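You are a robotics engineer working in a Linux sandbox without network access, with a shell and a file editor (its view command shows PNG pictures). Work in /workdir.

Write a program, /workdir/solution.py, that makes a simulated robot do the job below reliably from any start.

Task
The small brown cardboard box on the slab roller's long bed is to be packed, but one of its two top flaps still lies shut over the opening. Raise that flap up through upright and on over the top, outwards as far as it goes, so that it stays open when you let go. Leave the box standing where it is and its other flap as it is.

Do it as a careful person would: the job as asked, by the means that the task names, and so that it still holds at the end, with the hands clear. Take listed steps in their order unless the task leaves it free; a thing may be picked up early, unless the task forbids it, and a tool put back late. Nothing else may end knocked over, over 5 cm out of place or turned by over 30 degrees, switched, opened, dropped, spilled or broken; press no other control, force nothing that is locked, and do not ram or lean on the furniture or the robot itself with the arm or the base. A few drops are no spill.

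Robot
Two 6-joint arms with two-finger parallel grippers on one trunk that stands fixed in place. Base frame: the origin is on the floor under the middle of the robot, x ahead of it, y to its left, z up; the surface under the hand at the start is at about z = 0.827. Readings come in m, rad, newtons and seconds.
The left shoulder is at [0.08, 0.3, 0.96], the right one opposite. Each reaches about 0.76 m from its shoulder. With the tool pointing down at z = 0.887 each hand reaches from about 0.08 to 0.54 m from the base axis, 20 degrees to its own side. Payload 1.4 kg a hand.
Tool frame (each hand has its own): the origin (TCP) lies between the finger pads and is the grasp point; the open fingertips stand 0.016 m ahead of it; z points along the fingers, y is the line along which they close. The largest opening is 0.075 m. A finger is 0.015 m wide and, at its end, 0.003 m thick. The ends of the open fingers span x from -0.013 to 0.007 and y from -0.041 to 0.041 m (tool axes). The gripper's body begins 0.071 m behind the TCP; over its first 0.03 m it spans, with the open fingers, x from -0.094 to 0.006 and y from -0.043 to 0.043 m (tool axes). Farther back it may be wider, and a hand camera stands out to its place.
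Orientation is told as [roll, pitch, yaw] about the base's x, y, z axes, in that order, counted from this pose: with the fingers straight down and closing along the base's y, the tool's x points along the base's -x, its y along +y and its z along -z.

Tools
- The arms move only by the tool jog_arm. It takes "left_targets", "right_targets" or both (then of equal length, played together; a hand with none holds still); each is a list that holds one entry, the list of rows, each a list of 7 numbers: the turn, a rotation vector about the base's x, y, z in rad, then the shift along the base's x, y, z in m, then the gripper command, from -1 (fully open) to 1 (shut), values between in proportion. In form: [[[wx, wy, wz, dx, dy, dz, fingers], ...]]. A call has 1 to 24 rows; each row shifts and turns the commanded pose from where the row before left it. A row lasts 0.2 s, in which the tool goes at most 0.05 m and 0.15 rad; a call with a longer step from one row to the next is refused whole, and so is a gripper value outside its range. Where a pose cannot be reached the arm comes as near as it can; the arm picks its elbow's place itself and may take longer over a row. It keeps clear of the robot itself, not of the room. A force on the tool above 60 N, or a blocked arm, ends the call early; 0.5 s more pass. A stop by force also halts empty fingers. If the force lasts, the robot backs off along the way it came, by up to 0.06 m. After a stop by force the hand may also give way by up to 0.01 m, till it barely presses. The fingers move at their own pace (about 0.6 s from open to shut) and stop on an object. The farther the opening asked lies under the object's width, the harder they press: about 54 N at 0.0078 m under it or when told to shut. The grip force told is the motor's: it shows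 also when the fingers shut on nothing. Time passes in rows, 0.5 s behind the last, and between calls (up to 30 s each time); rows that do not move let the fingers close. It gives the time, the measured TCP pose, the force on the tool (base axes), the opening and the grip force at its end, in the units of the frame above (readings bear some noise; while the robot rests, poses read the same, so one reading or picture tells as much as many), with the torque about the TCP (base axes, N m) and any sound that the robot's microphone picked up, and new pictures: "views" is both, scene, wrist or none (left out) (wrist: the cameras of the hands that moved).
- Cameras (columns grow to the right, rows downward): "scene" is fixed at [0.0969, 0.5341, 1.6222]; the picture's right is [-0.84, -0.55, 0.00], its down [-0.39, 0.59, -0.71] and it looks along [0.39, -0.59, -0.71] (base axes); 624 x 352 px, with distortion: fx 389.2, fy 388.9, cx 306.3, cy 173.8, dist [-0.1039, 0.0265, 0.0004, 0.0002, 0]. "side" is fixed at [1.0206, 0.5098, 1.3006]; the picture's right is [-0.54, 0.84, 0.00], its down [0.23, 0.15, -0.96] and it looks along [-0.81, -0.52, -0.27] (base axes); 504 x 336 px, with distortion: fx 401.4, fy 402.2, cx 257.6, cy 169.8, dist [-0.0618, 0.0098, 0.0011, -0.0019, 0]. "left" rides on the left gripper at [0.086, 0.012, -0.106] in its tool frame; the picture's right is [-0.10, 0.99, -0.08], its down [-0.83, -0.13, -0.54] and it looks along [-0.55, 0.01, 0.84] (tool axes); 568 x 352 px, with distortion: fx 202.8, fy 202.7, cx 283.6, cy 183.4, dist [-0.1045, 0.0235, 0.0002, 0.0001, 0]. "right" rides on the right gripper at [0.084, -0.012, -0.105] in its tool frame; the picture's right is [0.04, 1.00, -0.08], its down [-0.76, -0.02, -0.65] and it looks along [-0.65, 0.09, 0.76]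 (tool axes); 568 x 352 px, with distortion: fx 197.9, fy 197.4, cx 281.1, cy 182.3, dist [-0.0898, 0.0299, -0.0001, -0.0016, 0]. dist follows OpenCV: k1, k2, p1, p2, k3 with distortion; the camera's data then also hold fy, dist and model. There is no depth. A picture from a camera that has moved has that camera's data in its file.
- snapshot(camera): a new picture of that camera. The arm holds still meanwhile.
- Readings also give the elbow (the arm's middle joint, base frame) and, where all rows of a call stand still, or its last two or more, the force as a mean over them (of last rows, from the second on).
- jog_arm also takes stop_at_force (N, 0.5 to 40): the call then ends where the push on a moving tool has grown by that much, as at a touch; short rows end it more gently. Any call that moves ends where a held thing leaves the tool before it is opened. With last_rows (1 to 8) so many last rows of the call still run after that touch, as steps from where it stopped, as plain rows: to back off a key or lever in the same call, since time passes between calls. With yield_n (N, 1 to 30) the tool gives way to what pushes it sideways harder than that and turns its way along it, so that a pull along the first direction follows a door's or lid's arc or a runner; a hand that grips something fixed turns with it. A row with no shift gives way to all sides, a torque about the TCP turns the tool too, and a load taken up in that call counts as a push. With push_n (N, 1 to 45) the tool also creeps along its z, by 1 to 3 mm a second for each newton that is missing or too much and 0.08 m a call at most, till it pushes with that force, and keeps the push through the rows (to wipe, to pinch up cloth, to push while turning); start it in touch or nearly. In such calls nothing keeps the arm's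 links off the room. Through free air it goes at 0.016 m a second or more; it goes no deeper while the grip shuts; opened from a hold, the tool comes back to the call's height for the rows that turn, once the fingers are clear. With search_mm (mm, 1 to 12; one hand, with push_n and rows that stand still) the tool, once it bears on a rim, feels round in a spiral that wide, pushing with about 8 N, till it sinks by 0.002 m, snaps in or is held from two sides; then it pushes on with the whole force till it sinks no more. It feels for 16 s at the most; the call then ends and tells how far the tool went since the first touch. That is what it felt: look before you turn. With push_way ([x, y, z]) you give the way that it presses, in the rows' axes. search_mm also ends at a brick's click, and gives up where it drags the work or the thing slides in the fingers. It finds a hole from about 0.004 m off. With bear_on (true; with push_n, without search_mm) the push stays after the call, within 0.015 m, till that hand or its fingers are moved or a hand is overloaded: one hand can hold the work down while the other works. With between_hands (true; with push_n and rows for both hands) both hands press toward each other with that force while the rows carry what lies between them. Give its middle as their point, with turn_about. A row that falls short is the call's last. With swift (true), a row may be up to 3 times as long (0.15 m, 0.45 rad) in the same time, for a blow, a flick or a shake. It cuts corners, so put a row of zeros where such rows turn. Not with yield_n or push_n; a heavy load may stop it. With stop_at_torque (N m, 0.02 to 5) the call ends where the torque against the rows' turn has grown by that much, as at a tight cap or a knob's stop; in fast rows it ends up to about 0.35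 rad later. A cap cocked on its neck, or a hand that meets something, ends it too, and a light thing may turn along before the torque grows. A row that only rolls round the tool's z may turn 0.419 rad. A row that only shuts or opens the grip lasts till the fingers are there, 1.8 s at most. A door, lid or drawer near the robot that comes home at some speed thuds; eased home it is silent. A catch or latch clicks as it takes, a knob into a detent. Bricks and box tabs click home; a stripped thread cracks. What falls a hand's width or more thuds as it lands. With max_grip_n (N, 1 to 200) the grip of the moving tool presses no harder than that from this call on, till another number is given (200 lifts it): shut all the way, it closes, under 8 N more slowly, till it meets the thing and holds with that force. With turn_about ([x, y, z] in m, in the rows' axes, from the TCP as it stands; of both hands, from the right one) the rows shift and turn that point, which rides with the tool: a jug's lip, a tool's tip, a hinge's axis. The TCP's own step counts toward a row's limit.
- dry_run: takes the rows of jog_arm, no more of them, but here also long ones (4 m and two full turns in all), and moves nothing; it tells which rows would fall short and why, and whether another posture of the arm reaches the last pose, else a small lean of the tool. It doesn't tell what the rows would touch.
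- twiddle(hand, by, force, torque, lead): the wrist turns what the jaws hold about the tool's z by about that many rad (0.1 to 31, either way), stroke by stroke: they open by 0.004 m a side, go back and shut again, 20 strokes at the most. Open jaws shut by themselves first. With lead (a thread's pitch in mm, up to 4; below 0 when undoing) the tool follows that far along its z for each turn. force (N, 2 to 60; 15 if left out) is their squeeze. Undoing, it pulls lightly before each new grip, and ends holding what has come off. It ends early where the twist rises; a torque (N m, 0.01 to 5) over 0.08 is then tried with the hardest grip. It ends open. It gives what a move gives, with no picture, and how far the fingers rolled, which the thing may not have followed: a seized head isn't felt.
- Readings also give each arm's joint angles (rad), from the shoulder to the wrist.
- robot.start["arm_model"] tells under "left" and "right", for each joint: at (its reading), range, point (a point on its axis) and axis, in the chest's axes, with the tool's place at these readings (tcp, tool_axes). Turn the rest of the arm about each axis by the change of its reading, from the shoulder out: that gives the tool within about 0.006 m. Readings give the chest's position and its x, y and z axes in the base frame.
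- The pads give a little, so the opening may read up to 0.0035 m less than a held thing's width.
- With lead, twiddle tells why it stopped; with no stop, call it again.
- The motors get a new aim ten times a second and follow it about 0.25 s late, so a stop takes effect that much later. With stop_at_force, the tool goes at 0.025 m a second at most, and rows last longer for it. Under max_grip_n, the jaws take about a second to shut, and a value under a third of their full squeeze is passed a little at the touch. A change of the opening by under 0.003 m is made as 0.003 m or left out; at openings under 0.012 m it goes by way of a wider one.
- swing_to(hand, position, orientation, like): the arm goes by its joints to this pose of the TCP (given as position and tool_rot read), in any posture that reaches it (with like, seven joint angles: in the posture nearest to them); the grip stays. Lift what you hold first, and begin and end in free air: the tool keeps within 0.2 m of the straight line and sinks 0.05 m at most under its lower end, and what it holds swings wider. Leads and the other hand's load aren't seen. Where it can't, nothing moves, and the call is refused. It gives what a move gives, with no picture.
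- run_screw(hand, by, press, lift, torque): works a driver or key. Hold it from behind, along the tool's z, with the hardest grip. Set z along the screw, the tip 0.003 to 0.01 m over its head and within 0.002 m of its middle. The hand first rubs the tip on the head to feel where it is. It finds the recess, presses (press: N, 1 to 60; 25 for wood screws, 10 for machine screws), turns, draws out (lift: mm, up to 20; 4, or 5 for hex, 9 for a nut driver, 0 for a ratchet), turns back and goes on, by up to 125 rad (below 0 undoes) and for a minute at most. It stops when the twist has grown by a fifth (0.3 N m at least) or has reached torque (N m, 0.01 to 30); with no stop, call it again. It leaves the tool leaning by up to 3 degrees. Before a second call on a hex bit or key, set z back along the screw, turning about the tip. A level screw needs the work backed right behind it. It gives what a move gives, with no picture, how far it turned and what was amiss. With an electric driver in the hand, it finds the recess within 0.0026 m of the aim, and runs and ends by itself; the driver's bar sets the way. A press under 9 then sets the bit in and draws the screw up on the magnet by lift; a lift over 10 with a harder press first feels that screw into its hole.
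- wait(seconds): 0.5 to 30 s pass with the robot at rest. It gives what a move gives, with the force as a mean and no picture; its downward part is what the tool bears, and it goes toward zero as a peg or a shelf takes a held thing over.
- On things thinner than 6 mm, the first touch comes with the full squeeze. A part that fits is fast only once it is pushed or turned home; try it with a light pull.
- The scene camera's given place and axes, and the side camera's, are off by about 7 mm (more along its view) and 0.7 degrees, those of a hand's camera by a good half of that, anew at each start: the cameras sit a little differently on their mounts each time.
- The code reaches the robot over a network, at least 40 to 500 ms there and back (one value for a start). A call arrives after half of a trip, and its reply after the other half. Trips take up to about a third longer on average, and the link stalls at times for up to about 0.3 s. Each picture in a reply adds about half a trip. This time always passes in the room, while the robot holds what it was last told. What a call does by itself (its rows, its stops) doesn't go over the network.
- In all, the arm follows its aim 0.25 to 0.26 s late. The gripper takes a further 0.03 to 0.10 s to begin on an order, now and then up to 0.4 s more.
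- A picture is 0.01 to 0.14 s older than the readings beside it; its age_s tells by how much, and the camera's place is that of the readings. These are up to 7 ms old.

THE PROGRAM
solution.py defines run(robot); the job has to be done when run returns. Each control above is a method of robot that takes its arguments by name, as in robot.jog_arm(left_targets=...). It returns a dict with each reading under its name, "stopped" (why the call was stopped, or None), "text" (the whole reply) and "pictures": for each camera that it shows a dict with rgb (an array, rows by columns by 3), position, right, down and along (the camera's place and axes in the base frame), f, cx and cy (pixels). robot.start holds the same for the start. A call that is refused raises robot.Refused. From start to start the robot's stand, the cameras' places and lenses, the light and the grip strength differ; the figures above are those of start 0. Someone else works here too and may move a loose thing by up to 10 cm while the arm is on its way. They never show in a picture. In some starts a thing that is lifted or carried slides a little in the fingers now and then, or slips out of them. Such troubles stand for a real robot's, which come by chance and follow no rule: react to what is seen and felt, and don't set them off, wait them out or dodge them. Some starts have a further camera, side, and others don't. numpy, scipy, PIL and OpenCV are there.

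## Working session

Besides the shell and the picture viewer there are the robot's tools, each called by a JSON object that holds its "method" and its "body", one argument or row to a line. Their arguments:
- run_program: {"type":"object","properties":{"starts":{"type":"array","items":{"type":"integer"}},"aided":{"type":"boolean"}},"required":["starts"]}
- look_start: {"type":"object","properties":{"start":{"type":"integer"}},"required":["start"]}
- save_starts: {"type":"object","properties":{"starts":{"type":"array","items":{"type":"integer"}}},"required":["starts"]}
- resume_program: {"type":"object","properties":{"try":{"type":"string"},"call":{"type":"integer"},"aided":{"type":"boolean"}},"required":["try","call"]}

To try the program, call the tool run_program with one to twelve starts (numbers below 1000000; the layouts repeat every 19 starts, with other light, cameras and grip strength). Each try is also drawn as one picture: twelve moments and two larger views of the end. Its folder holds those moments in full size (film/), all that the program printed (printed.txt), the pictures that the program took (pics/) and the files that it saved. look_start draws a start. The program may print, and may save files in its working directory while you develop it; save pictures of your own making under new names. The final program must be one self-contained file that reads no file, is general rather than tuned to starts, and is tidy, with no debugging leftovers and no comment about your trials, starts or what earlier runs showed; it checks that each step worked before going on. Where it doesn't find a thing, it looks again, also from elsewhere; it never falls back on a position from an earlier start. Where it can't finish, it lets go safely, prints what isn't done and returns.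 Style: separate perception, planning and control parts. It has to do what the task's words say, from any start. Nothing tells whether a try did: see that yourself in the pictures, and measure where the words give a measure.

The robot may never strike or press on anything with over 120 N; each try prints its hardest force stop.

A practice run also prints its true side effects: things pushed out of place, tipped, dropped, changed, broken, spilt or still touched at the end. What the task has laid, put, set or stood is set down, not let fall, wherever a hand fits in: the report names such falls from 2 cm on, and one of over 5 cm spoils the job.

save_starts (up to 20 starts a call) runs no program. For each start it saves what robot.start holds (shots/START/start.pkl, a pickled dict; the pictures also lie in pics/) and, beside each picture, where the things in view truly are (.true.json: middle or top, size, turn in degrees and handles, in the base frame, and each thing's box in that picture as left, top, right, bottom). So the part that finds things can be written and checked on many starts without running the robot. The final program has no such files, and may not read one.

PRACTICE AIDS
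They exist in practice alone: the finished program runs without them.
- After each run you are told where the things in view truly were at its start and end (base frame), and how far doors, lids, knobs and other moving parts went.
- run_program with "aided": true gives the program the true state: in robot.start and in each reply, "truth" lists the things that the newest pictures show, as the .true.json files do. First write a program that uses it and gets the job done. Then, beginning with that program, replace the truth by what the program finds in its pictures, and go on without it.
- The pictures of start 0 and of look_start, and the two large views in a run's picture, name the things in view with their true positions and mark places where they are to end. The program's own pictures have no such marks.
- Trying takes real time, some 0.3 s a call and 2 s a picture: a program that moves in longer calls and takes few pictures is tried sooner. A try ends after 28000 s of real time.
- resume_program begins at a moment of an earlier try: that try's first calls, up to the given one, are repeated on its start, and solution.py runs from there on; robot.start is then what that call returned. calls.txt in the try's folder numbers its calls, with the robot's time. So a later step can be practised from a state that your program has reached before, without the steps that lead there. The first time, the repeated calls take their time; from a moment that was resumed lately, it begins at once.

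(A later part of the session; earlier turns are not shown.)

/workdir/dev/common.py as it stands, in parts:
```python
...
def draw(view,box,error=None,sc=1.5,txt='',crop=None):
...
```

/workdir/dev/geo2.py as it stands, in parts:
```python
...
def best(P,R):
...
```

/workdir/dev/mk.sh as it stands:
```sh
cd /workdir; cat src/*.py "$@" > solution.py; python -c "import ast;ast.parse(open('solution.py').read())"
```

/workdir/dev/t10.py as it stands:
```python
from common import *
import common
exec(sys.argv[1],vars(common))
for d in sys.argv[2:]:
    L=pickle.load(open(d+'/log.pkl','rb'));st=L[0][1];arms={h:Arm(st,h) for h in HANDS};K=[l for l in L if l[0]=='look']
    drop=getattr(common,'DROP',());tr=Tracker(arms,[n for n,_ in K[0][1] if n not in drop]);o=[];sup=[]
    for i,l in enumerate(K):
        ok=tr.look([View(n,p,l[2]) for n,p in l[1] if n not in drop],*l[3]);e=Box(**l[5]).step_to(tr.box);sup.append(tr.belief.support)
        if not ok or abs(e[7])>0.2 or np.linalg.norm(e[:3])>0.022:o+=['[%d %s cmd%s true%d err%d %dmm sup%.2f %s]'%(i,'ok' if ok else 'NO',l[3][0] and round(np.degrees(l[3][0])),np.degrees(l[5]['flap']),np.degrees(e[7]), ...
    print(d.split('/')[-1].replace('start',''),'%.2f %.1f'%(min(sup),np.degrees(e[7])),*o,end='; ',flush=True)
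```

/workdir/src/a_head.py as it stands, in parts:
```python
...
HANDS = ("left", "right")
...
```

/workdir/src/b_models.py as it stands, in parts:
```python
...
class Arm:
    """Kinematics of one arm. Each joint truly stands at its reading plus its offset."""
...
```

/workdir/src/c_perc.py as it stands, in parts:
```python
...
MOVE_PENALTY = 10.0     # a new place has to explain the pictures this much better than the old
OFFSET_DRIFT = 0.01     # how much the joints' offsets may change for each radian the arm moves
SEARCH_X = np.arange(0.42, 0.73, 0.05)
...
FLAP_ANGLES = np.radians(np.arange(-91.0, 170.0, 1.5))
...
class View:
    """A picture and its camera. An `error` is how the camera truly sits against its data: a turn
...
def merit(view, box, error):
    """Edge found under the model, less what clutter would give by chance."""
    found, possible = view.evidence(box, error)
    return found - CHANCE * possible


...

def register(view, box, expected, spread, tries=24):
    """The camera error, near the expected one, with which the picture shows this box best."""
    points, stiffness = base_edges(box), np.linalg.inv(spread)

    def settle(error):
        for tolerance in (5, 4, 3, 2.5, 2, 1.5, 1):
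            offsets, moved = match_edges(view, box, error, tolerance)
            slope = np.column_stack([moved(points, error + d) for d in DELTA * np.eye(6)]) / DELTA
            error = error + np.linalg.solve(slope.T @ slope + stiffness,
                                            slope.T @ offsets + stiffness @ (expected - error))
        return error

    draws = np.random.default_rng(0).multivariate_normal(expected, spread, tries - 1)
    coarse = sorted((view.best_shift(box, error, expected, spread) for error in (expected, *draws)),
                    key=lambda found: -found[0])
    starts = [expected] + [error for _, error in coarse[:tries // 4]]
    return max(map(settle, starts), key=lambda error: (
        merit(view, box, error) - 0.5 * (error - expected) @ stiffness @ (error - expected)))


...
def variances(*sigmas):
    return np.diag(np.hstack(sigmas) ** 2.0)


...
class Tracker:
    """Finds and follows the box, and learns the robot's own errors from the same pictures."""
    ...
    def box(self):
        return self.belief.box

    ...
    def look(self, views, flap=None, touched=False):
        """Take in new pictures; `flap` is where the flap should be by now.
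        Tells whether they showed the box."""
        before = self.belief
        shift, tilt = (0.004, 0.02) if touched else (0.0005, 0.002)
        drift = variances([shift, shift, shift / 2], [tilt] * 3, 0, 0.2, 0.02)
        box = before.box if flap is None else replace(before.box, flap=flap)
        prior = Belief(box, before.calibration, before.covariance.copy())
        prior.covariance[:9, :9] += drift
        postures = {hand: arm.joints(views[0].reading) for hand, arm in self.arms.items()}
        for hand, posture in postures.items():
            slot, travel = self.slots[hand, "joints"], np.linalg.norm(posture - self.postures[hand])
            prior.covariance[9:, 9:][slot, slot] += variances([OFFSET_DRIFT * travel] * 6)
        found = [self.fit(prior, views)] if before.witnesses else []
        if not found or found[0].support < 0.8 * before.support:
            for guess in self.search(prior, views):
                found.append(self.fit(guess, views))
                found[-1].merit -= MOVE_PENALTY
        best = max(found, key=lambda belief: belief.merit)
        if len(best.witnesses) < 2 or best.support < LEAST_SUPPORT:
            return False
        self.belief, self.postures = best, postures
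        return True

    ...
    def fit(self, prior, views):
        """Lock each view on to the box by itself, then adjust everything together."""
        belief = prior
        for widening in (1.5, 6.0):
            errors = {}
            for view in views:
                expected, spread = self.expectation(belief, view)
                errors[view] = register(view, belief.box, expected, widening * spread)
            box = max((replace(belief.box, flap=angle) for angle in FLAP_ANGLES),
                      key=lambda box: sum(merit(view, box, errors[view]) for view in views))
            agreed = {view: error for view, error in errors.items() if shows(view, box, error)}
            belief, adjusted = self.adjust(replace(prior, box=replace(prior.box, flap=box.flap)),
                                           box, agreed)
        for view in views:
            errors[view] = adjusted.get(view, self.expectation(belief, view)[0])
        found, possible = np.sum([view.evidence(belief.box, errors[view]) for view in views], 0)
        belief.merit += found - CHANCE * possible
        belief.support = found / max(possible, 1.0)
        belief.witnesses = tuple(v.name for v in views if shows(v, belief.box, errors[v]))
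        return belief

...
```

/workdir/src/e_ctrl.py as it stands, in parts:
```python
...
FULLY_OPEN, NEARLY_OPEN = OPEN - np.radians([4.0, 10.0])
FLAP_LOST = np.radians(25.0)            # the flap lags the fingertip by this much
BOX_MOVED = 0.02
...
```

```bash
cd /workdir && export OMP_NUM_THREADS=1 OPENBLAS_NUM_THREADS=1; python - <<'E'
def sub(f,a,b):
    s=open(f).read(); assert s.count(a)==1,(f,a,s.count(a)); open(f,'w').write(s.replace(a,b))
V='src/c_perc.py'
sub(V,'''            box = max((replace(belief.box, flap=angle) for angle in FLAP_ANGLES),
                      key=lambda box: sum(merit(view, box, errors[view]) for view in views))
''','''            box = with_best_flap(belief.box, errors, prior.box.flap)
''')
sub(V,'''def register(view,''','''def with_best_flap(box, errors, expected):
    """The box with the flap's angle that the views, given with their errors, bear out best."""
    def score(guess):
        leap = abs(guess.flap - expected) > np.pi / 4
        return sum(merit(view, guess, errors[view]) for view in errors) - LEAP_PENALTY * leap

    return max((replace(box, flap=angle) for angle in FLAP_ANGLES), key=score)


def register(view,''')
sub(V,'OFFSET_DRIFT =','LEAP_PENALTY = 2.0      # the same for a flap far from where it is expected\nOFFSET_DRIFT =')
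E
awk 'length>100{print FILENAME": "FNR}' src/*.py; grep -n "^OFFSET_DRIFT" src/c_perc.py
(python dev/t10.py "DROP=('side',)" runs/018* > /tmp/a.txt 2>&1 & python dev/t10.py "DROP=('side',)" runs/021* runs/019*{3009,2002} runs/020*{2016,3005} > /tmp/b.txt 2>&1; wait); cat /tmp/a.txt; echo; cat /tmp/b.txt
```

```text
12:OFFSET_DRIFT = 0.01     # how much the joints' offsets may change for each radian the arm moves
Still running in the background as job /tmp/bash_jobs.1000/257f03f1b395 (pid 7091).
```

```bash
cat /tmp/a.txt; echo; cat /tmp/b.txt; echo; cat /tmp/bash_jobs.1000/257f03f1b395/stderr | tail -5
```

```text
018_3002 0.50 -1.3 [10 ok cmd-52 true-53 err-12 6mm sup0.58 scrile]; 018_3003 0.53 -1.9; 018_3004 0.53 -1.6; 018_3005 0.46 -1.6 [10 ok cmd-52 true-53 err-12 4mm sup0.48 scrile]; 018_3006 0.44 -1.7; 018_3007 0.48 -1.7; 018_3009 0.49 -2.0; 018_3012 0.46 -1.8; 018_3015 0.48 -1.5 [10 ok cmd-52 true-56 err-12 6mm sup0.48 scrile]; 018_3017 0.50 -1.8; 018_3019 0.53 -1.6; 018_3020 0.56 -2.1; 
021_11 0.44 -1.9 [13 ok cmd-48 true-50 err-17 8mm sup0.51 scle]; 021_2002 0.47 -2.3 [13 ok cmd-48 true-52 err-15 4mm sup0.52 scrile]; 021_2011 0.53 -1.4; 021_2016 0.52 -1.8; 021_3004 0.54 -1.6; 021_3005 0.45 -1.4 [13 ok cmd-48 true-46 err-16 5mm sup0.55 scrile]; 021_3009 0.50 -1.8; 021_6 0.46 -2.5; 019_3009 0.41 -2.3; 019_2002 0.42 -2.5 [11 ok cmd-40 true-44 err-23 6mm sup0.42 rile]; 020_2016 0.54 -1.9; 020_3005 0.42 -1.1; 
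```

```bash
cd /workdir && export OMP_NUM_THREADS=1 OPENBLAS_NUM_THREADS=1; cat > dev/t11.py <<'E'
from common import *
import common
for a in sys.argv[1:]:
    d,n=a.split(':');n=int(n);L=pickle.load(open(glob.glob('runs/'+d)[0]+'/log.pkl','rb'));st=L[0][1];arms={h:Arm(st,h) for h in HANDS};K=[l for l in L if l[0]=='look']
    tr=Tracker(arms,[c for c,_ in K[0][1] if c!='side']);last=[]
    def spy(box,errors,expected):
        last[:]=[box,dict(errors)];return with_best_flap(box,errors,expected)
    common.with_best_flap=spy
    for l in K[:n+1]: tr.look([View(c,p,l[2]) for c,p in l[1] if c!='side'],*l[3])
    box,errors=last;A=np.arange(-76,-33,3);print(a,'true %.0f'%np.degrees(l[5]['flap']),'est %.0f'%np.degrees(tr.box.flap));print('      ',*['%4d'%x for x in A]);ims=[]
    for v,e in errors.items():
        m=np.array([merit(v,replace(box,flap=np.radians(x)),e) for x in A]);print('%-6s'%v.name,*['%4.1f'%x for x in m-m.min()])
        ims.append(draw(v,replace(box,flap=l[5]['flap']),e,txt=a+' '+v.name,crop=330))
    cv2.imwrite('/tmp/t11_%s.png'%a.replace('*','_'),np.hstack(ims))
E
rm -f /tmp/t11_*; (python dev/t11.py '021*2002:13' '021*t11:13' > /tmp/a.txt 2>&1 & python dev/t11.py '021*3005:13' '019*2002:11' > /tmp/b.txt 2>&1; wait); cat /tmp/a.txt /tmp/b.txt; python -c "
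import cv2,glob,numpy as np;cv2.imwrite('m.png',np.vstack([cv2.imread(f) for f in sorted(glob.glob('/tmp/t11_021*'))]))"
```

```text
021*2002:13 true -52 est -68
        -76  -73  -70  -67  -64  -61  -58  -55  -52  -49  -46  -43  -40  -37  -34
scene   0.5  1.4  3.1  3.9  4.4  4.3  3.3  2.9  1.8  1.1  0.5  0.4  0.0  0.0  0.2
right   1.5  2.7  2.3  2.5  2.9  2.4  2.3  1.9  1.4  1.9  3.2  1.0  0.5  0.1  0.0
left    8.1  8.1  6.4 10.7  1.0  0.7  0.5  0.9  0.0  5.1  0.0  0.5  0.7  0.8  1.3
021*t11:13 true -50 est -68
        -76  -73  -70  -67  -64  -61  -58  -55  -52  -49  -46  -43  -40  -37  -34
scene   0.4  0.4  0.2  0.4  0.6  0.6  0.6  0.7  0.9  0.8  0.5  0.4  1.0  1.7  0.0
right   5.3  5.3  5.4  5.8  5.8  4.9  5.2  5.2  5.0  7.3  3.3  1.5  1.8  0.0  0.9
left    6.4  7.0  4.3  8.8  0.7  0.4  1.4  0.2  0.0  4.0  3.0  3.2  3.5  4.3  5.0
021*3005:13 true -46 est -63
        -76  -73  -70  -67  -64  -61  -58  -55  -52  -49  -46  -43  -40  -37  -34
scene   0.1  0.2  0.2  0.2  0.2  0.2  0.2  0.2  0.3  0.3  0.1  0.1  0.0  0.0  0.0
right   4.3  4.4  4.2  4.6  5.4  5.1  5.3  5.3  5.4  6.0  6.4  2.9  2.5  0.0  0.1
left    3.8  3.7  3.8  3.8  7.6  0.9  0.2  0.5  0.8  0.0  2.5  1.3  1.0  0.8  1.0
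019*2002:11 true -45 est -68
        -76  -73  -70  -67  -64  -61  -58  -55  -52  -49  -46  -43  -40  -37  -34
scene   0.0  0.4  1.0  2.5  3.5  4.2  4.2  3.4  2.7  1.8  1.4  1.1  1.2  1.2  1.3
right   1.9  1.8  2.2  2.1  2.4  2.3  2.8  3.2  2.7  2.3  2.3  1.4  1.0  0.8  0.0
left    3.7  3.6  8.8  1.9  2.7  1.0  0.0  1.3  1.5  2.3  0.3  5.6  2.5  1.7  1.7
```

View /workdir/m.png

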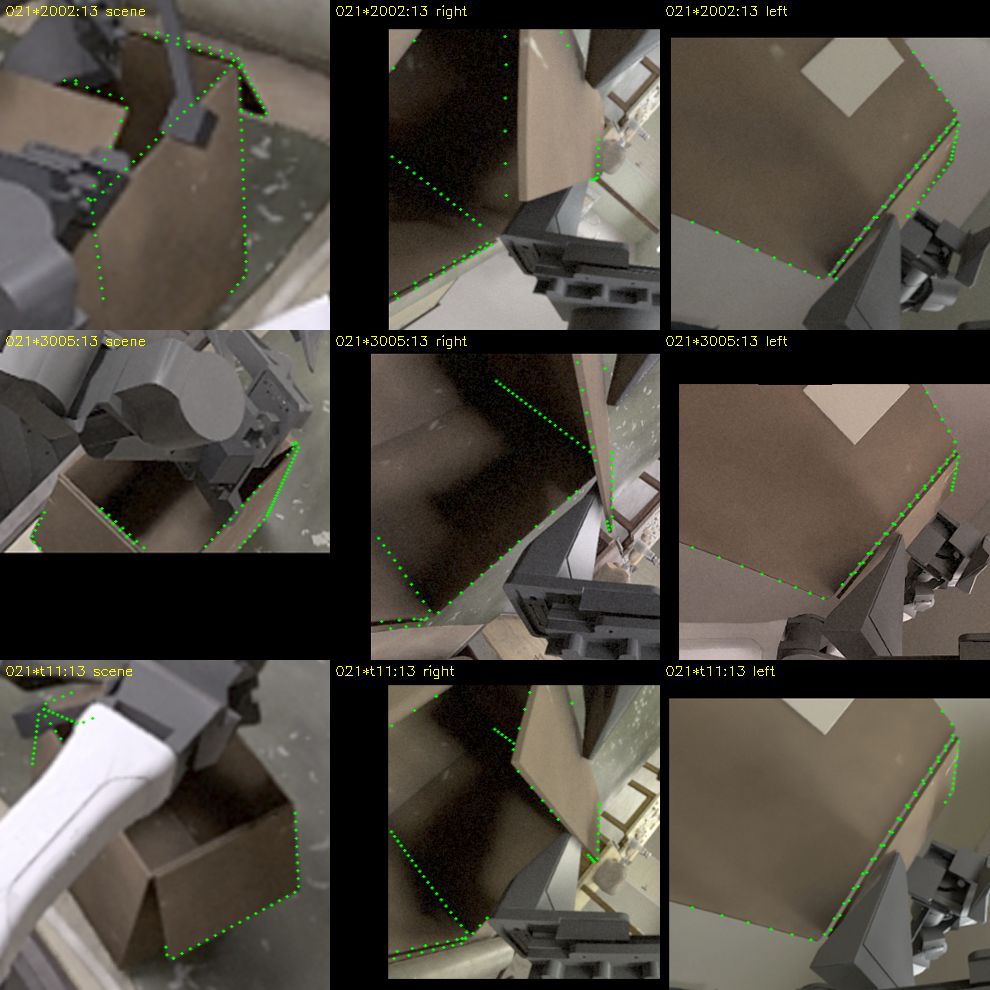

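```bash
cd /workdir && export OMP_NUM_THREADS=1 OPENBLAS_NUM_THREADS=1; python - <<'E'
def sub(f,a,b):
    s=open(f).read(); assert s.count(a)==1,(f,a,s.count(a)); open(f,'w').write(s.replace(a,b))
V='src/c_perc.py';C='src/e_ctrl.py'
sub(V,'with_best_flap(belief.box, errors, prior.box.flap)','with_best_flap(belief.box, errors, prior)')
sub(V,'''def with_best_flap(box, errors, expected):''','''def with_best_flap(box, errors, prior):''')
sub(V,'''        leap = abs(guess.flap - expected) > np.pi / 4
        return sum(merit(view, guess, errors[view]) for view in errors) - LEAP_PENALTY * leap
''','''        surprise = 0.5 * (guess.flap - prior.box.flap) ** 2 / prior.covariance[7, 7]
        seen = sum(merit(view, guess, error) for view, error in errors.items())
        return seen - min(surprise, LEAP_PENALTY)
''')
sub(V,'LEAP_PENALTY = 2.0 ','LEAP_PENALTY = 6.0 ')
sub(V,'''        drift = variances([shift, shift, shift / 2], [tilt] * 3, 0, 0.2, 0.02)
        box = before.box if flap is None else replace(before.box, flap=flap)
''','''        box, sway = (before.box, 0.5) if flap is None else (replace(before.box, flap=flap), 0.1)
        drift = variances([shift, shift, shift / 2], [tilt] * 3, 0, sway, 0.02)
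''')
sub(C,'np.radians(25.0)  ','np.radians(30.0)  ')
E
(python dev/t10.py "DROP=('side',)" runs/018*{3002,3005,3015} runs/019*2002 runs/020*2016 > /tmp/a.txt 2>&1 & python dev/t10.py "DROP=('side',)" runs/021*{t11,2002,3005} runs/017*{2001,2002} > /tmp/b.txt 2>&1; wait); cat /tmp/a.txt; echo; cat /tmp/b.txt
```

```text
018_3002 0.51 -1.3 [10 ok cmd-52 true-53 err-13 4mm sup0.59 scrile]; 018_3005 0.47 -1.6; 018_3015 0.49 -1.5; 019_2002 0.44 -2.5 [11 ok cmd-40 true-44 err-20 7mm sup0.44 rile]; 020_2016 0.54 -1.8; 
021_11 0.44 -1.9; 021_2002 0.47 -2.3; 021_3005 0.45 -1.4; 017_2001 0.45 -1.8; 017_2002 0.47 -2.3; 
```

```bash
cd /workdir && sh dev/mk.sh && python - <<'E'
import ast,re,collections
s=open('solution.py').read();t=ast.parse(s)
cnt=collections.Counter(re.findall(r'[A-Za-z_]\w*',s))
names=set()
for n in ast.walk(t):
    if isinstance(n,(ast.FunctionDef,ast.ClassDef)):names.add(n.name)
    if isinstance(n,ast.Name) and isinstance(n.ctx,ast.Store):names.add(n.id)
    if isinstance(n,ast.Attribute) and isinstance(n.ctx,ast.Store):names.add(n.attr)
    if isinstance(n,ast.alias):names.add(n.asname or n.name)
    if isinstance(n,ast.arg):names.add(n.arg)
print('used once:',[n for n in names if cnt[n]<2]);print('long:',[i for i,l in enumerate(s.split('\n'),1) if len(l)>100]);print('lines',s.count('\n'),re.findall(r'truth|open\(|pickle|trial',s))
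E
sed -i "s/^DROP = .*/DROP = ('side',)/" dev/wrap.py; sh dev/mk.sh dev/wrap.py; ls runs/021_start2016; sed -n 30,31p runs/021_start2016/calls.txt | cut -c1-300
```

```text
used once: []
long: []
lines 1181 []
calls.txt
film
film.png
log.pkl
notes.txt
pics
printed.txt
solution.py
30 64.1 s jog_arm
31 64.2 s snapshot
```

{"method": "run_program", "body": {
  "starts": [2016,2002,4011,4016,4014,4024,4020,4012],
  "aided": true
}}

```text
start 2016: the program ran to its end; ended at 238 s after 217 calls; force stops 0; side effects: none; picture: runs/022_start2016/film.png
truly, at the start (base frame, m): cardboard box right flap middle [0.597, -0.023, 1.025], turned to -88.0 degrees (shut -88.0, open 165.0); cardboard box left flap middle [0.574, -0.187, 0.987], turned to 150.5 degrees (shut -88.0, open 165.0); small cardboard box middle [0.585, -0.078, 0.928], turned 83.0 degrees; hardboard shim middle [0.785, -0.437, 0.825], turned 85.0 degrees; slab roller crank middle [0.767, -0.503, 0.885], turned to -0.0 degrees (shut 0.0, open 1260.0); slab roller carriage middle [0.758, -0.523, 0.791], slid to -0.0 (shut 0.0, open 1.1)
truly, at the end (base frame, m): cardboard box right flap middle [0.61, 0.017, 0.991], turned to 165.0 degrees (shut -88.0, open 165.0); cardboard box left flap middle [0.585, -0.19, 0.987], turned to 151.0 degrees (shut -88.0, open 165.0); small cardboard box middle [0.596, -0.08, 0.928], turned 83.0 degrees
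truly, parts that move: cardboard box right flap turns from -88 (shut) to 165 (open) degrees: -88 at the start, -88 to 165 on the way, 165 at the end; cardboard box left flap turns from -88 (shut) to 165 (open) degrees: 150.5 at the start, 150.5 to 151 on the way, 151 at the end; slab roller crank turns from 0 (shut) to 1260 (open) degrees: -0 at the start, -0 to -0 on the way, -0 at the end; slab roller carriage slides from 0 (shut) to 1100 (open) mm: -0 at the start, -0 to -0 on the way, -0 at the end
The flap is folded out to its stop and stays there.

start 2002: the program ran to its end; ended at 333 s after 224 calls; force stops 0; side effects: none; picture: runs/022_start2002/film.png
truly, at the start (base frame, m): cardboard box right flap middle [0.575, 0.026, 1.033], turned to -88.0 degrees (shut -88.0, open 165.0); cardboard box left flap middle [0.57, -0.14, 0.995], turned to 150.5 degrees (shut -88.0, open 165.0); small cardboard box middle [0.569, -0.03, 0.935], turned 89.0 degrees; slab roller mat middle [0.791, 0.212, 0.834], its own corners [[1.119, -0.293, 0.836], [1.082, 0.734, 0.839], [0.472, 0.718, 0.836], [0.508, -0.309, 0.836]], 100% lying open; hardboard shim middle [0.81, -0.363, 0.831], turned 92.0 degrees; slab roller crank middle [0.8, -0.431, 0.891], turned to -0.0 degrees (shut 0.0, open 1260.0); slab roller carriage middle [0.794, -0.452, 0.798], slid to -0.0 (shut 0.0, open 1.1)
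truly, at the end (base frame, m): cardboard box right flap middle [0.583, 0.068, 0.999], turned to 165.0 degrees (shut -88.0, open 165.0); cardboard box left flap middle [0.58, -0.141, 0.995], turned to 150.7 degrees (shut -88.0, open 165.0); small cardboard box middle [0.579, -0.031, 0.935], turned 89.0 degrees
truly, parts that move: cardboard box right flap turns from -88 (shut) to 165 (open) degrees: -88 at the start, -88 to 165 on the way, 165 at the end; cardboard box left flap turns from -88 (shut) to 165 (open) degrees: 150.5 at the start, 150.5 to 150.7 on the way, 150.7 at the end; slab roller crank turns from 0 (shut) to 1260 (open) degrees: -0 at the start, -0 to -0 on the way, -0 at the end; slab roller carriage slides from 0 (shut) to 1100 (open) mm: -0 at the start, -0 to -0 on the way, -0 at the end
The flap is folded out to its stop and stays there.

start 4011: the program ran to its end; ended at 326 s after 219 calls; force stops 0; side effects: none; picture: runs/022_start4011/film.png
truly, at the start (base frame, m): cardboard box right flap middle [0.597, -0.023, 1.025], turned to -88.0 degrees (shut -88.0, open 165.0); cardboard box left flap middle [0.574, -0.187, 0.987], turned to 150.5 degrees (shut -88.0, open 165.0); small cardboard box middle [0.585, -0.078, 0.928], turned 83.0 degrees; hardboard shim middle [0.785, -0.437, 0.825], turned 85.0 degrees; slab roller crank middle [0.767, -0.503, 0.885], turned to -0.0 degrees (shut 0.0, open 1260.0); slab roller carriage middle [0.758, -0.523, 0.791], slid to -0.0 (shut 0.0, open 1.1)
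truly, at the end (base frame, m): cardboard box right flap middle [0.615, 0.019, 0.991], turned to 165.0 degrees (shut -88.0, open 165.0); cardboard box left flap middle [0.579, -0.186, 0.987], turned to 151.2 degrees (shut -88.0, open 165.0); small cardboard box middle [0.595, -0.077, 0.928], turned 80.0 degrees
truly, parts that move: cardboard box right flap turns from -88 (shut) to 165 (open) degrees: -88 at the start, -88 to 165 on the way, 165 at the end; cardboard box left flap turns from -88 (shut) to 165 (open) degrees: 150.5 at the start, 150.5 to 151.2 on the way, 151.2 at the end; slab roller crank turns from 0 (shut) to 1260 (open) degrees: -0 at the start, -0 to -0 on the way, -0 at the end; slab roller carriage slides from 0 (shut) to 1100 (open) mm: -0 at the start, -0 to -0 on the way, -0 at the end
The flap is folded out to its stop and stays there.

start 4016: the program ran to its end; ended at 271 s after 222 calls; force stops 0; side effects: none; picture: runs/022_start4016/film.png
truly, at the start (base frame, m): cardboard box right flap middle [0.575, 0.026, 1.033], turned to -88.0 degrees (shut -88.0, open 165.0); cardboard box left flap middle [0.57, -0.14, 0.995], turned to 150.5 degrees (shut -88.0, open 165.0); small cardboard box middle [0.569, -0.03, 0.935], turned 89.0 degrees; slab roller mat middle [0.791, 0.212, 0.834], its own corners [[1.119, -0.293, 0.836], [1.082, 0.734, 0.839], [0.472, 0.718, 0.836], [0.508, -0.309, 0.836]], 100% lying open; hardboard shim middle [0.81, -0.363, 0.831], turned 92.0 degrees; slab roller crank middle [0.8, -0.431, 0.891], turned to -0.0 degrees (shut 0.0, open 1260.0); slab roller carriage middle [0.794, -0.452, 0.798], slid to -0.0 (shut 0.0, open 1.1)
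truly, at the end (base frame, m): cardboard box right flap middle [0.582, 0.068, 0.999], turned to 165.0 degrees (shut -88.0, open 165.0); cardboard box left flap middle [0.577, -0.141, 0.995], turned to 151.1 degrees (shut -88.0, open 165.0); small cardboard box middle [0.577, -0.03, 0.935], turned 89.0 degrees
truly, parts that move: cardboard box right flap turns from -88 (shut) to 165 (open) degrees: -88 at the start, -88 to 165 on the way, 165 at the end; cardboard box left flap turns from -88 (shut) to 165 (open) degrees: 150.5 at the start, 150.5 to 151.1 on the way, 151.1 at the end; slab roller crank turns from 0 (shut) to 1260 (open) degrees: -0 at the start, -0 to -0 on the way, -0 at the end; slab roller carriage slides from 0 (shut) to 1100 (open) mm: -0 at the start, -0 to -0 on the way, -0 at the end
The flap is folded out to its stop and stays there.

start 4014: the program ran to its end; ended at 246 s after 224 calls; force stops 0; side effects: none; picture: runs/022_start4014/film.png
truly, at the start (base frame, m): cardboard box right flap middle [0.567, 0.05, 1.026], turned to -88.0 degrees (shut -88.0, open 165.0); cardboard box left flap middle [0.573, -0.115, 0.988], turned to 150.5 degrees (shut -88.0, open 165.0); small cardboard box middle [0.565, -0.006, 0.929], turned 93.0 degrees; slab roller mat middle [0.771, 0.249, 0.829], its own corners [[1.13, -0.233, 0.83], [1.027, 0.789, 0.834], [0.419, 0.733, 0.83], [0.521, -0.289, 0.831]], 100% lying open; slab roller crank middle [0.821, -0.392, 0.886], turned to -0.0 degrees (shut 0.0, open 1260.0); hardboard shim middle [0.826, -0.324, 0.826], turned 96.0 degrees; slab roller carriage middle [0.816, -0.413, 0.792], slid to -0.0 (shut 0.0, open 1.1)
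truly, at the end (base frame, m): cardboard box right flap middle [0.571, 0.091, 0.992], turned to 165.0 degrees (shut -88.0, open 165.0); cardboard box left flap middle [0.58, -0.117, 0.988], turned to 151.0 degrees (shut -88.0, open 165.0); small cardboard box middle [0.573, -0.008, 0.929], turned 92.0 degrees
truly, parts that move: cardboard box right flap turns from -88 (shut) to 165 (open) degrees: -88 at the start, -88 to 165 on the way, 165 at the end; cardboard box left flap turns from -88 (shut) to 165 (open) degrees: 150.5 at the start, 150.5 to 151 on the way, 151 at the end; slab roller crank turns from 0 (shut) to 1260 (open) degrees: -0 at the start, -0 to -0 on the way, -0 at the end; slab roller carriage slides from 0 (shut) to 1100 (open) mm: -0 at the start, -0 to -0 on the way, -0 at the end
The flap is folded out to its stop and stays there.

start 4024: the program ran to its end; ended at 282 s after 221 calls; force stops 0; side effects: none; picture: runs/022_start4024/film.png
truly, at the start (base frame, m): cardboard box right flap middle [0.571, 0.076, 1.037], turned to -88.0 degrees (shut -88.0, open 165.0); cardboard box left flap middle [0.577, -0.097, 0.997], turned to 150.6 degrees (shut -88.0, open 165.0); small cardboard box middle [0.569, 0.018, 0.935], turned 93.0 degrees; slab roller mat middle [0.772, 0.272, 0.83], its own corners [[1.133, -0.209, 0.831], [1.026, 0.813, 0.835], [0.418, 0.755, 0.831], [0.525, -0.267, 0.832]], 100% lying open; slab roller crank middle [0.825, -0.368, 0.887], turned to -0.0 degrees (shut 0.0, open 1260.0); hardboard shim middle [0.83, -0.3, 0.826], turned 96.0 degrees; slab roller carriage middle [0.82, -0.389, 0.793], slid to -0.0 (shut 0.0, open 1.1)
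truly, at the end (base frame, m): cardboard box right flap middle [0.573, 0.12, 1.001], turned to 165.0 degrees (shut -88.0, open 165.0); cardboard box left flap middle [0.581, -0.098, 0.997], turned to 151.3 degrees (shut -88.0, open 165.0); small cardboard box middle [0.574, 0.017, 0.935], turned 92.0 degrees
truly, parts that move: cardboard box right flap turns from -88 (shut) to 165 (open) degrees: -88 at the start, -88 to 165 on the way, 165 at the end; cardboard box left flap turns from -88 (shut) to 165 (open) degrees: 150.6 at the start, 150.6 to 151.3 on the way, 151.3 at the end; slab roller crank turns from 0 (shut) to 1260 (open) degrees: -0 at the start, -0 to -0 on the way, -0 at the end; slab roller carriage slides from 0 (shut) to 1100 (open) mm: -0 at the start, -0 to -0 on the way, -0 at the end
The flap is folded out to its stop and stays there.

start 4020: the program ran to its end; ended at 290 s after 217 calls; force stops 0; side effects: none; picture: runs/022_start4020/film.png
truly, at the start (base frame, m): cardboard box right flap middle [0.507, -0.088, 1.046], turned to -88.0 degrees (shut -88.0, open 165.0); cardboard box left flap middle [0.48, -0.271, 1.003], turned to 151.0 degrees (shut -88.0, open 165.0); small cardboard box middle [0.494, -0.149, 0.937], turned 82.0 degrees; hardboard shim middle [0.687, -0.513, 0.823], turned 85.0 degrees; slab roller crank middle [0.669, -0.578, 0.883], turned to -0.0 degrees (shut 0.0, open 1260.0); slab roller carriage middle [0.66, -0.598, 0.79], slid to -0.0 (shut 0.0, open 1.1); slab roller mat middle [0.743, 0.06, 0.826], its own corners [[1.003, -0.483, 0.827], [1.099, 0.54, 0.831], [0.492, 0.603, 0.827], [0.395, -0.42, 0.828]], 100% lying open
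truly, at the end (base frame, m): cardboard box right flap middle [0.511, -0.041, 1.009], turned to 165.0 degrees (shut -88.0, open 165.0); cardboard box left flap middle [0.48, -0.27, 1.004], turned to 151.9 degrees (shut -88.0, open 165.0); small cardboard box middle [0.495, -0.149, 0.938], turned 82.0 degrees
truly, parts that move: cardboard box right flap turns from -88 (shut) to 165 (open) degrees: -88 at the start, -88 to 165 on the way, 165 at the end; cardboard box left flap turns from -88 (shut) to 165 (open) degrees: 151 at the start, 151 to 151.9 on the way, 151.9 at the end; slab roller crank turns from 0 (shut) to 1260 (open) degrees: -0 at the start, -0 to -0 on the way, -0 at the end; slab roller carriage slides from 0 (shut) to 1100 (open) mm: -0 at the start, -0 to -0 on the way, -0 at the end
The flap is folded out to its stop and stays there.

start 4012: the program ran to its end; ended at 260 s after 204 calls; force stops 0; side effects: none; picture: runs/022_start4012/film.png
truly, at the start (base frame, m): cardboard box right flap middle [0.513, -0.064, 1.039], turned to -88.0 degrees (shut -88.0, open 165.0); cardboard box left flap middle [0.484, -0.228, 1.001], turned to 150.5 degrees (shut -88.0, open 165.0); small cardboard box middle [0.499, -0.118, 0.941], turned 81.0 degrees; hardboard shim middle [0.688, -0.484, 0.837], turned 84.0 degrees; slab roller crank middle [0.669, -0.549, 0.897], turned to -0.0 degrees (shut 0.0, open 1260.0); slab roller carriage middle [0.659, -0.568, 0.804], slid to -0.0 (shut 0.0, open 1.1); slab roller mat middle [0.755, 0.088, 0.84], its own corners [[1.004, -0.46, 0.842], [1.119, 0.561, 0.845], [0.513, 0.636, 0.842], [0.397, -0.385, 0.842]], 100% lying open
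truly, at the end (base frame, m): cardboard box right flap middle [0.522, -0.025, 1.005], turned to 165.0 degrees (shut -88.0, open 165.0); cardboard box left flap middle [0.488, -0.231, 1.001], turned to 151.1 degrees (shut -88.0, open 165.0); small cardboard box middle [0.504, -0.121, 0.941], turned 81.0 degrees
truly, parts that move: cardboard box right flap turns from -88 (shut) to 165 (open) degrees: -88 at the start, -88 to 165 on the way, 165 at the end; cardboard box left flap turns from -88 (shut) to 165 (open) degrees: 150.5 at the start, 150.5 to 151.1 on the way, 151.1 at the end; slab roller crank turns from 0 (shut) to 1260 (open) degrees: -0 at the start, -0 to -0 on the way, -0 at the end; slab roller carriage slides from 0 (shut) to 1100 (open) mm: -0 at the start, -0 to -0 on the way, -0 at the end
The flap is folded out to its stop and stays there.
```

```bash
cd /workdir && export OMP_NUM_THREADS=1 OPENBLAS_NUM_THREADS=1; python dev/sum3.py runs/022*; mkdir -p old/v022 && cp src/*.py old/v022/; sh dev/mk.sh; tail -8 solution.py; md5sum solution.py
```

```text
2002 n 30 NO 0 cpu 1 sup 0.46 err 6mm 6d end -2.4 mv 10mm 1d end 9 lag -4 6 l5/1/6N r12/1/10N feel 4 sw -42.5 165.0 oth 0.2
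2016 n 29 NO 0 cpu 1 sup 0.53 err 11mm 2d end -2.3 mv 11mm 1d end 11 lag -6 5 l14/1/6N r11/1/8N feel 3 sw -42.4 165.0 oth 0.5
4011 n 29 NO 0 cpu 1 sup 0.50 err 17mm 10d end -1.6 mv 10mm 3d end 10 lag -3 6 l5/1/6N r11/2/8N feel 3 sw -45.3 165.0 oth 0.7
4012 n 29 NO 0 cpu 1 sup 0.39 err 10mm 11d end -1.1 mv 5mm 1d end 5 lag -3 9 l9/-0/7N r14/1/9N feel 4 sw -52.4 165.0 oth 0.6
4014 n 31 NO 0 cpu 1 sup 0.48 err 11mm 7d end -1.9 mv 8mm 1d end 8 lag -11 3 l6/0/8N r14/0/9N feel 3 sw -46.5 165.0 oth 0.5
4016 n 30 NO 0 cpu 1 sup 0.52 err 7mm 4d end -1.7 mv 8mm 1d end 7 lag -5 5 l6/0/6N r16/0/8N feel 4 sw -49.7 165.0 oth 0.6
4020 n 30 NO 0 cpu 1 sup 0.45 err 10mm 2d end -1.4 mv 5mm 1d end 1 lag -9 6 l13/1/7N r14/0/10N feel 3 sw -48.0 165.0 oth 0.9
4024 n 30 NO 0 cpu 1 sup 0.50 err 8mm 7d end -1.0 mv 5mm 1d end 5 lag -4 4 l14/1/7N r12/0/8N feel 4 sw -41.9 165.0 oth 0.7


def run(robot):
    try:
        Job(robot).open_flap()
        print("The flap is folded out to its stop and stays there.")
    except (Unfinished, Blocked) as trouble:
        print("The flap is not fully open:", trouble)
19a6b475ac75bb89a25e4ad3b7a83dc6  solution.py
```

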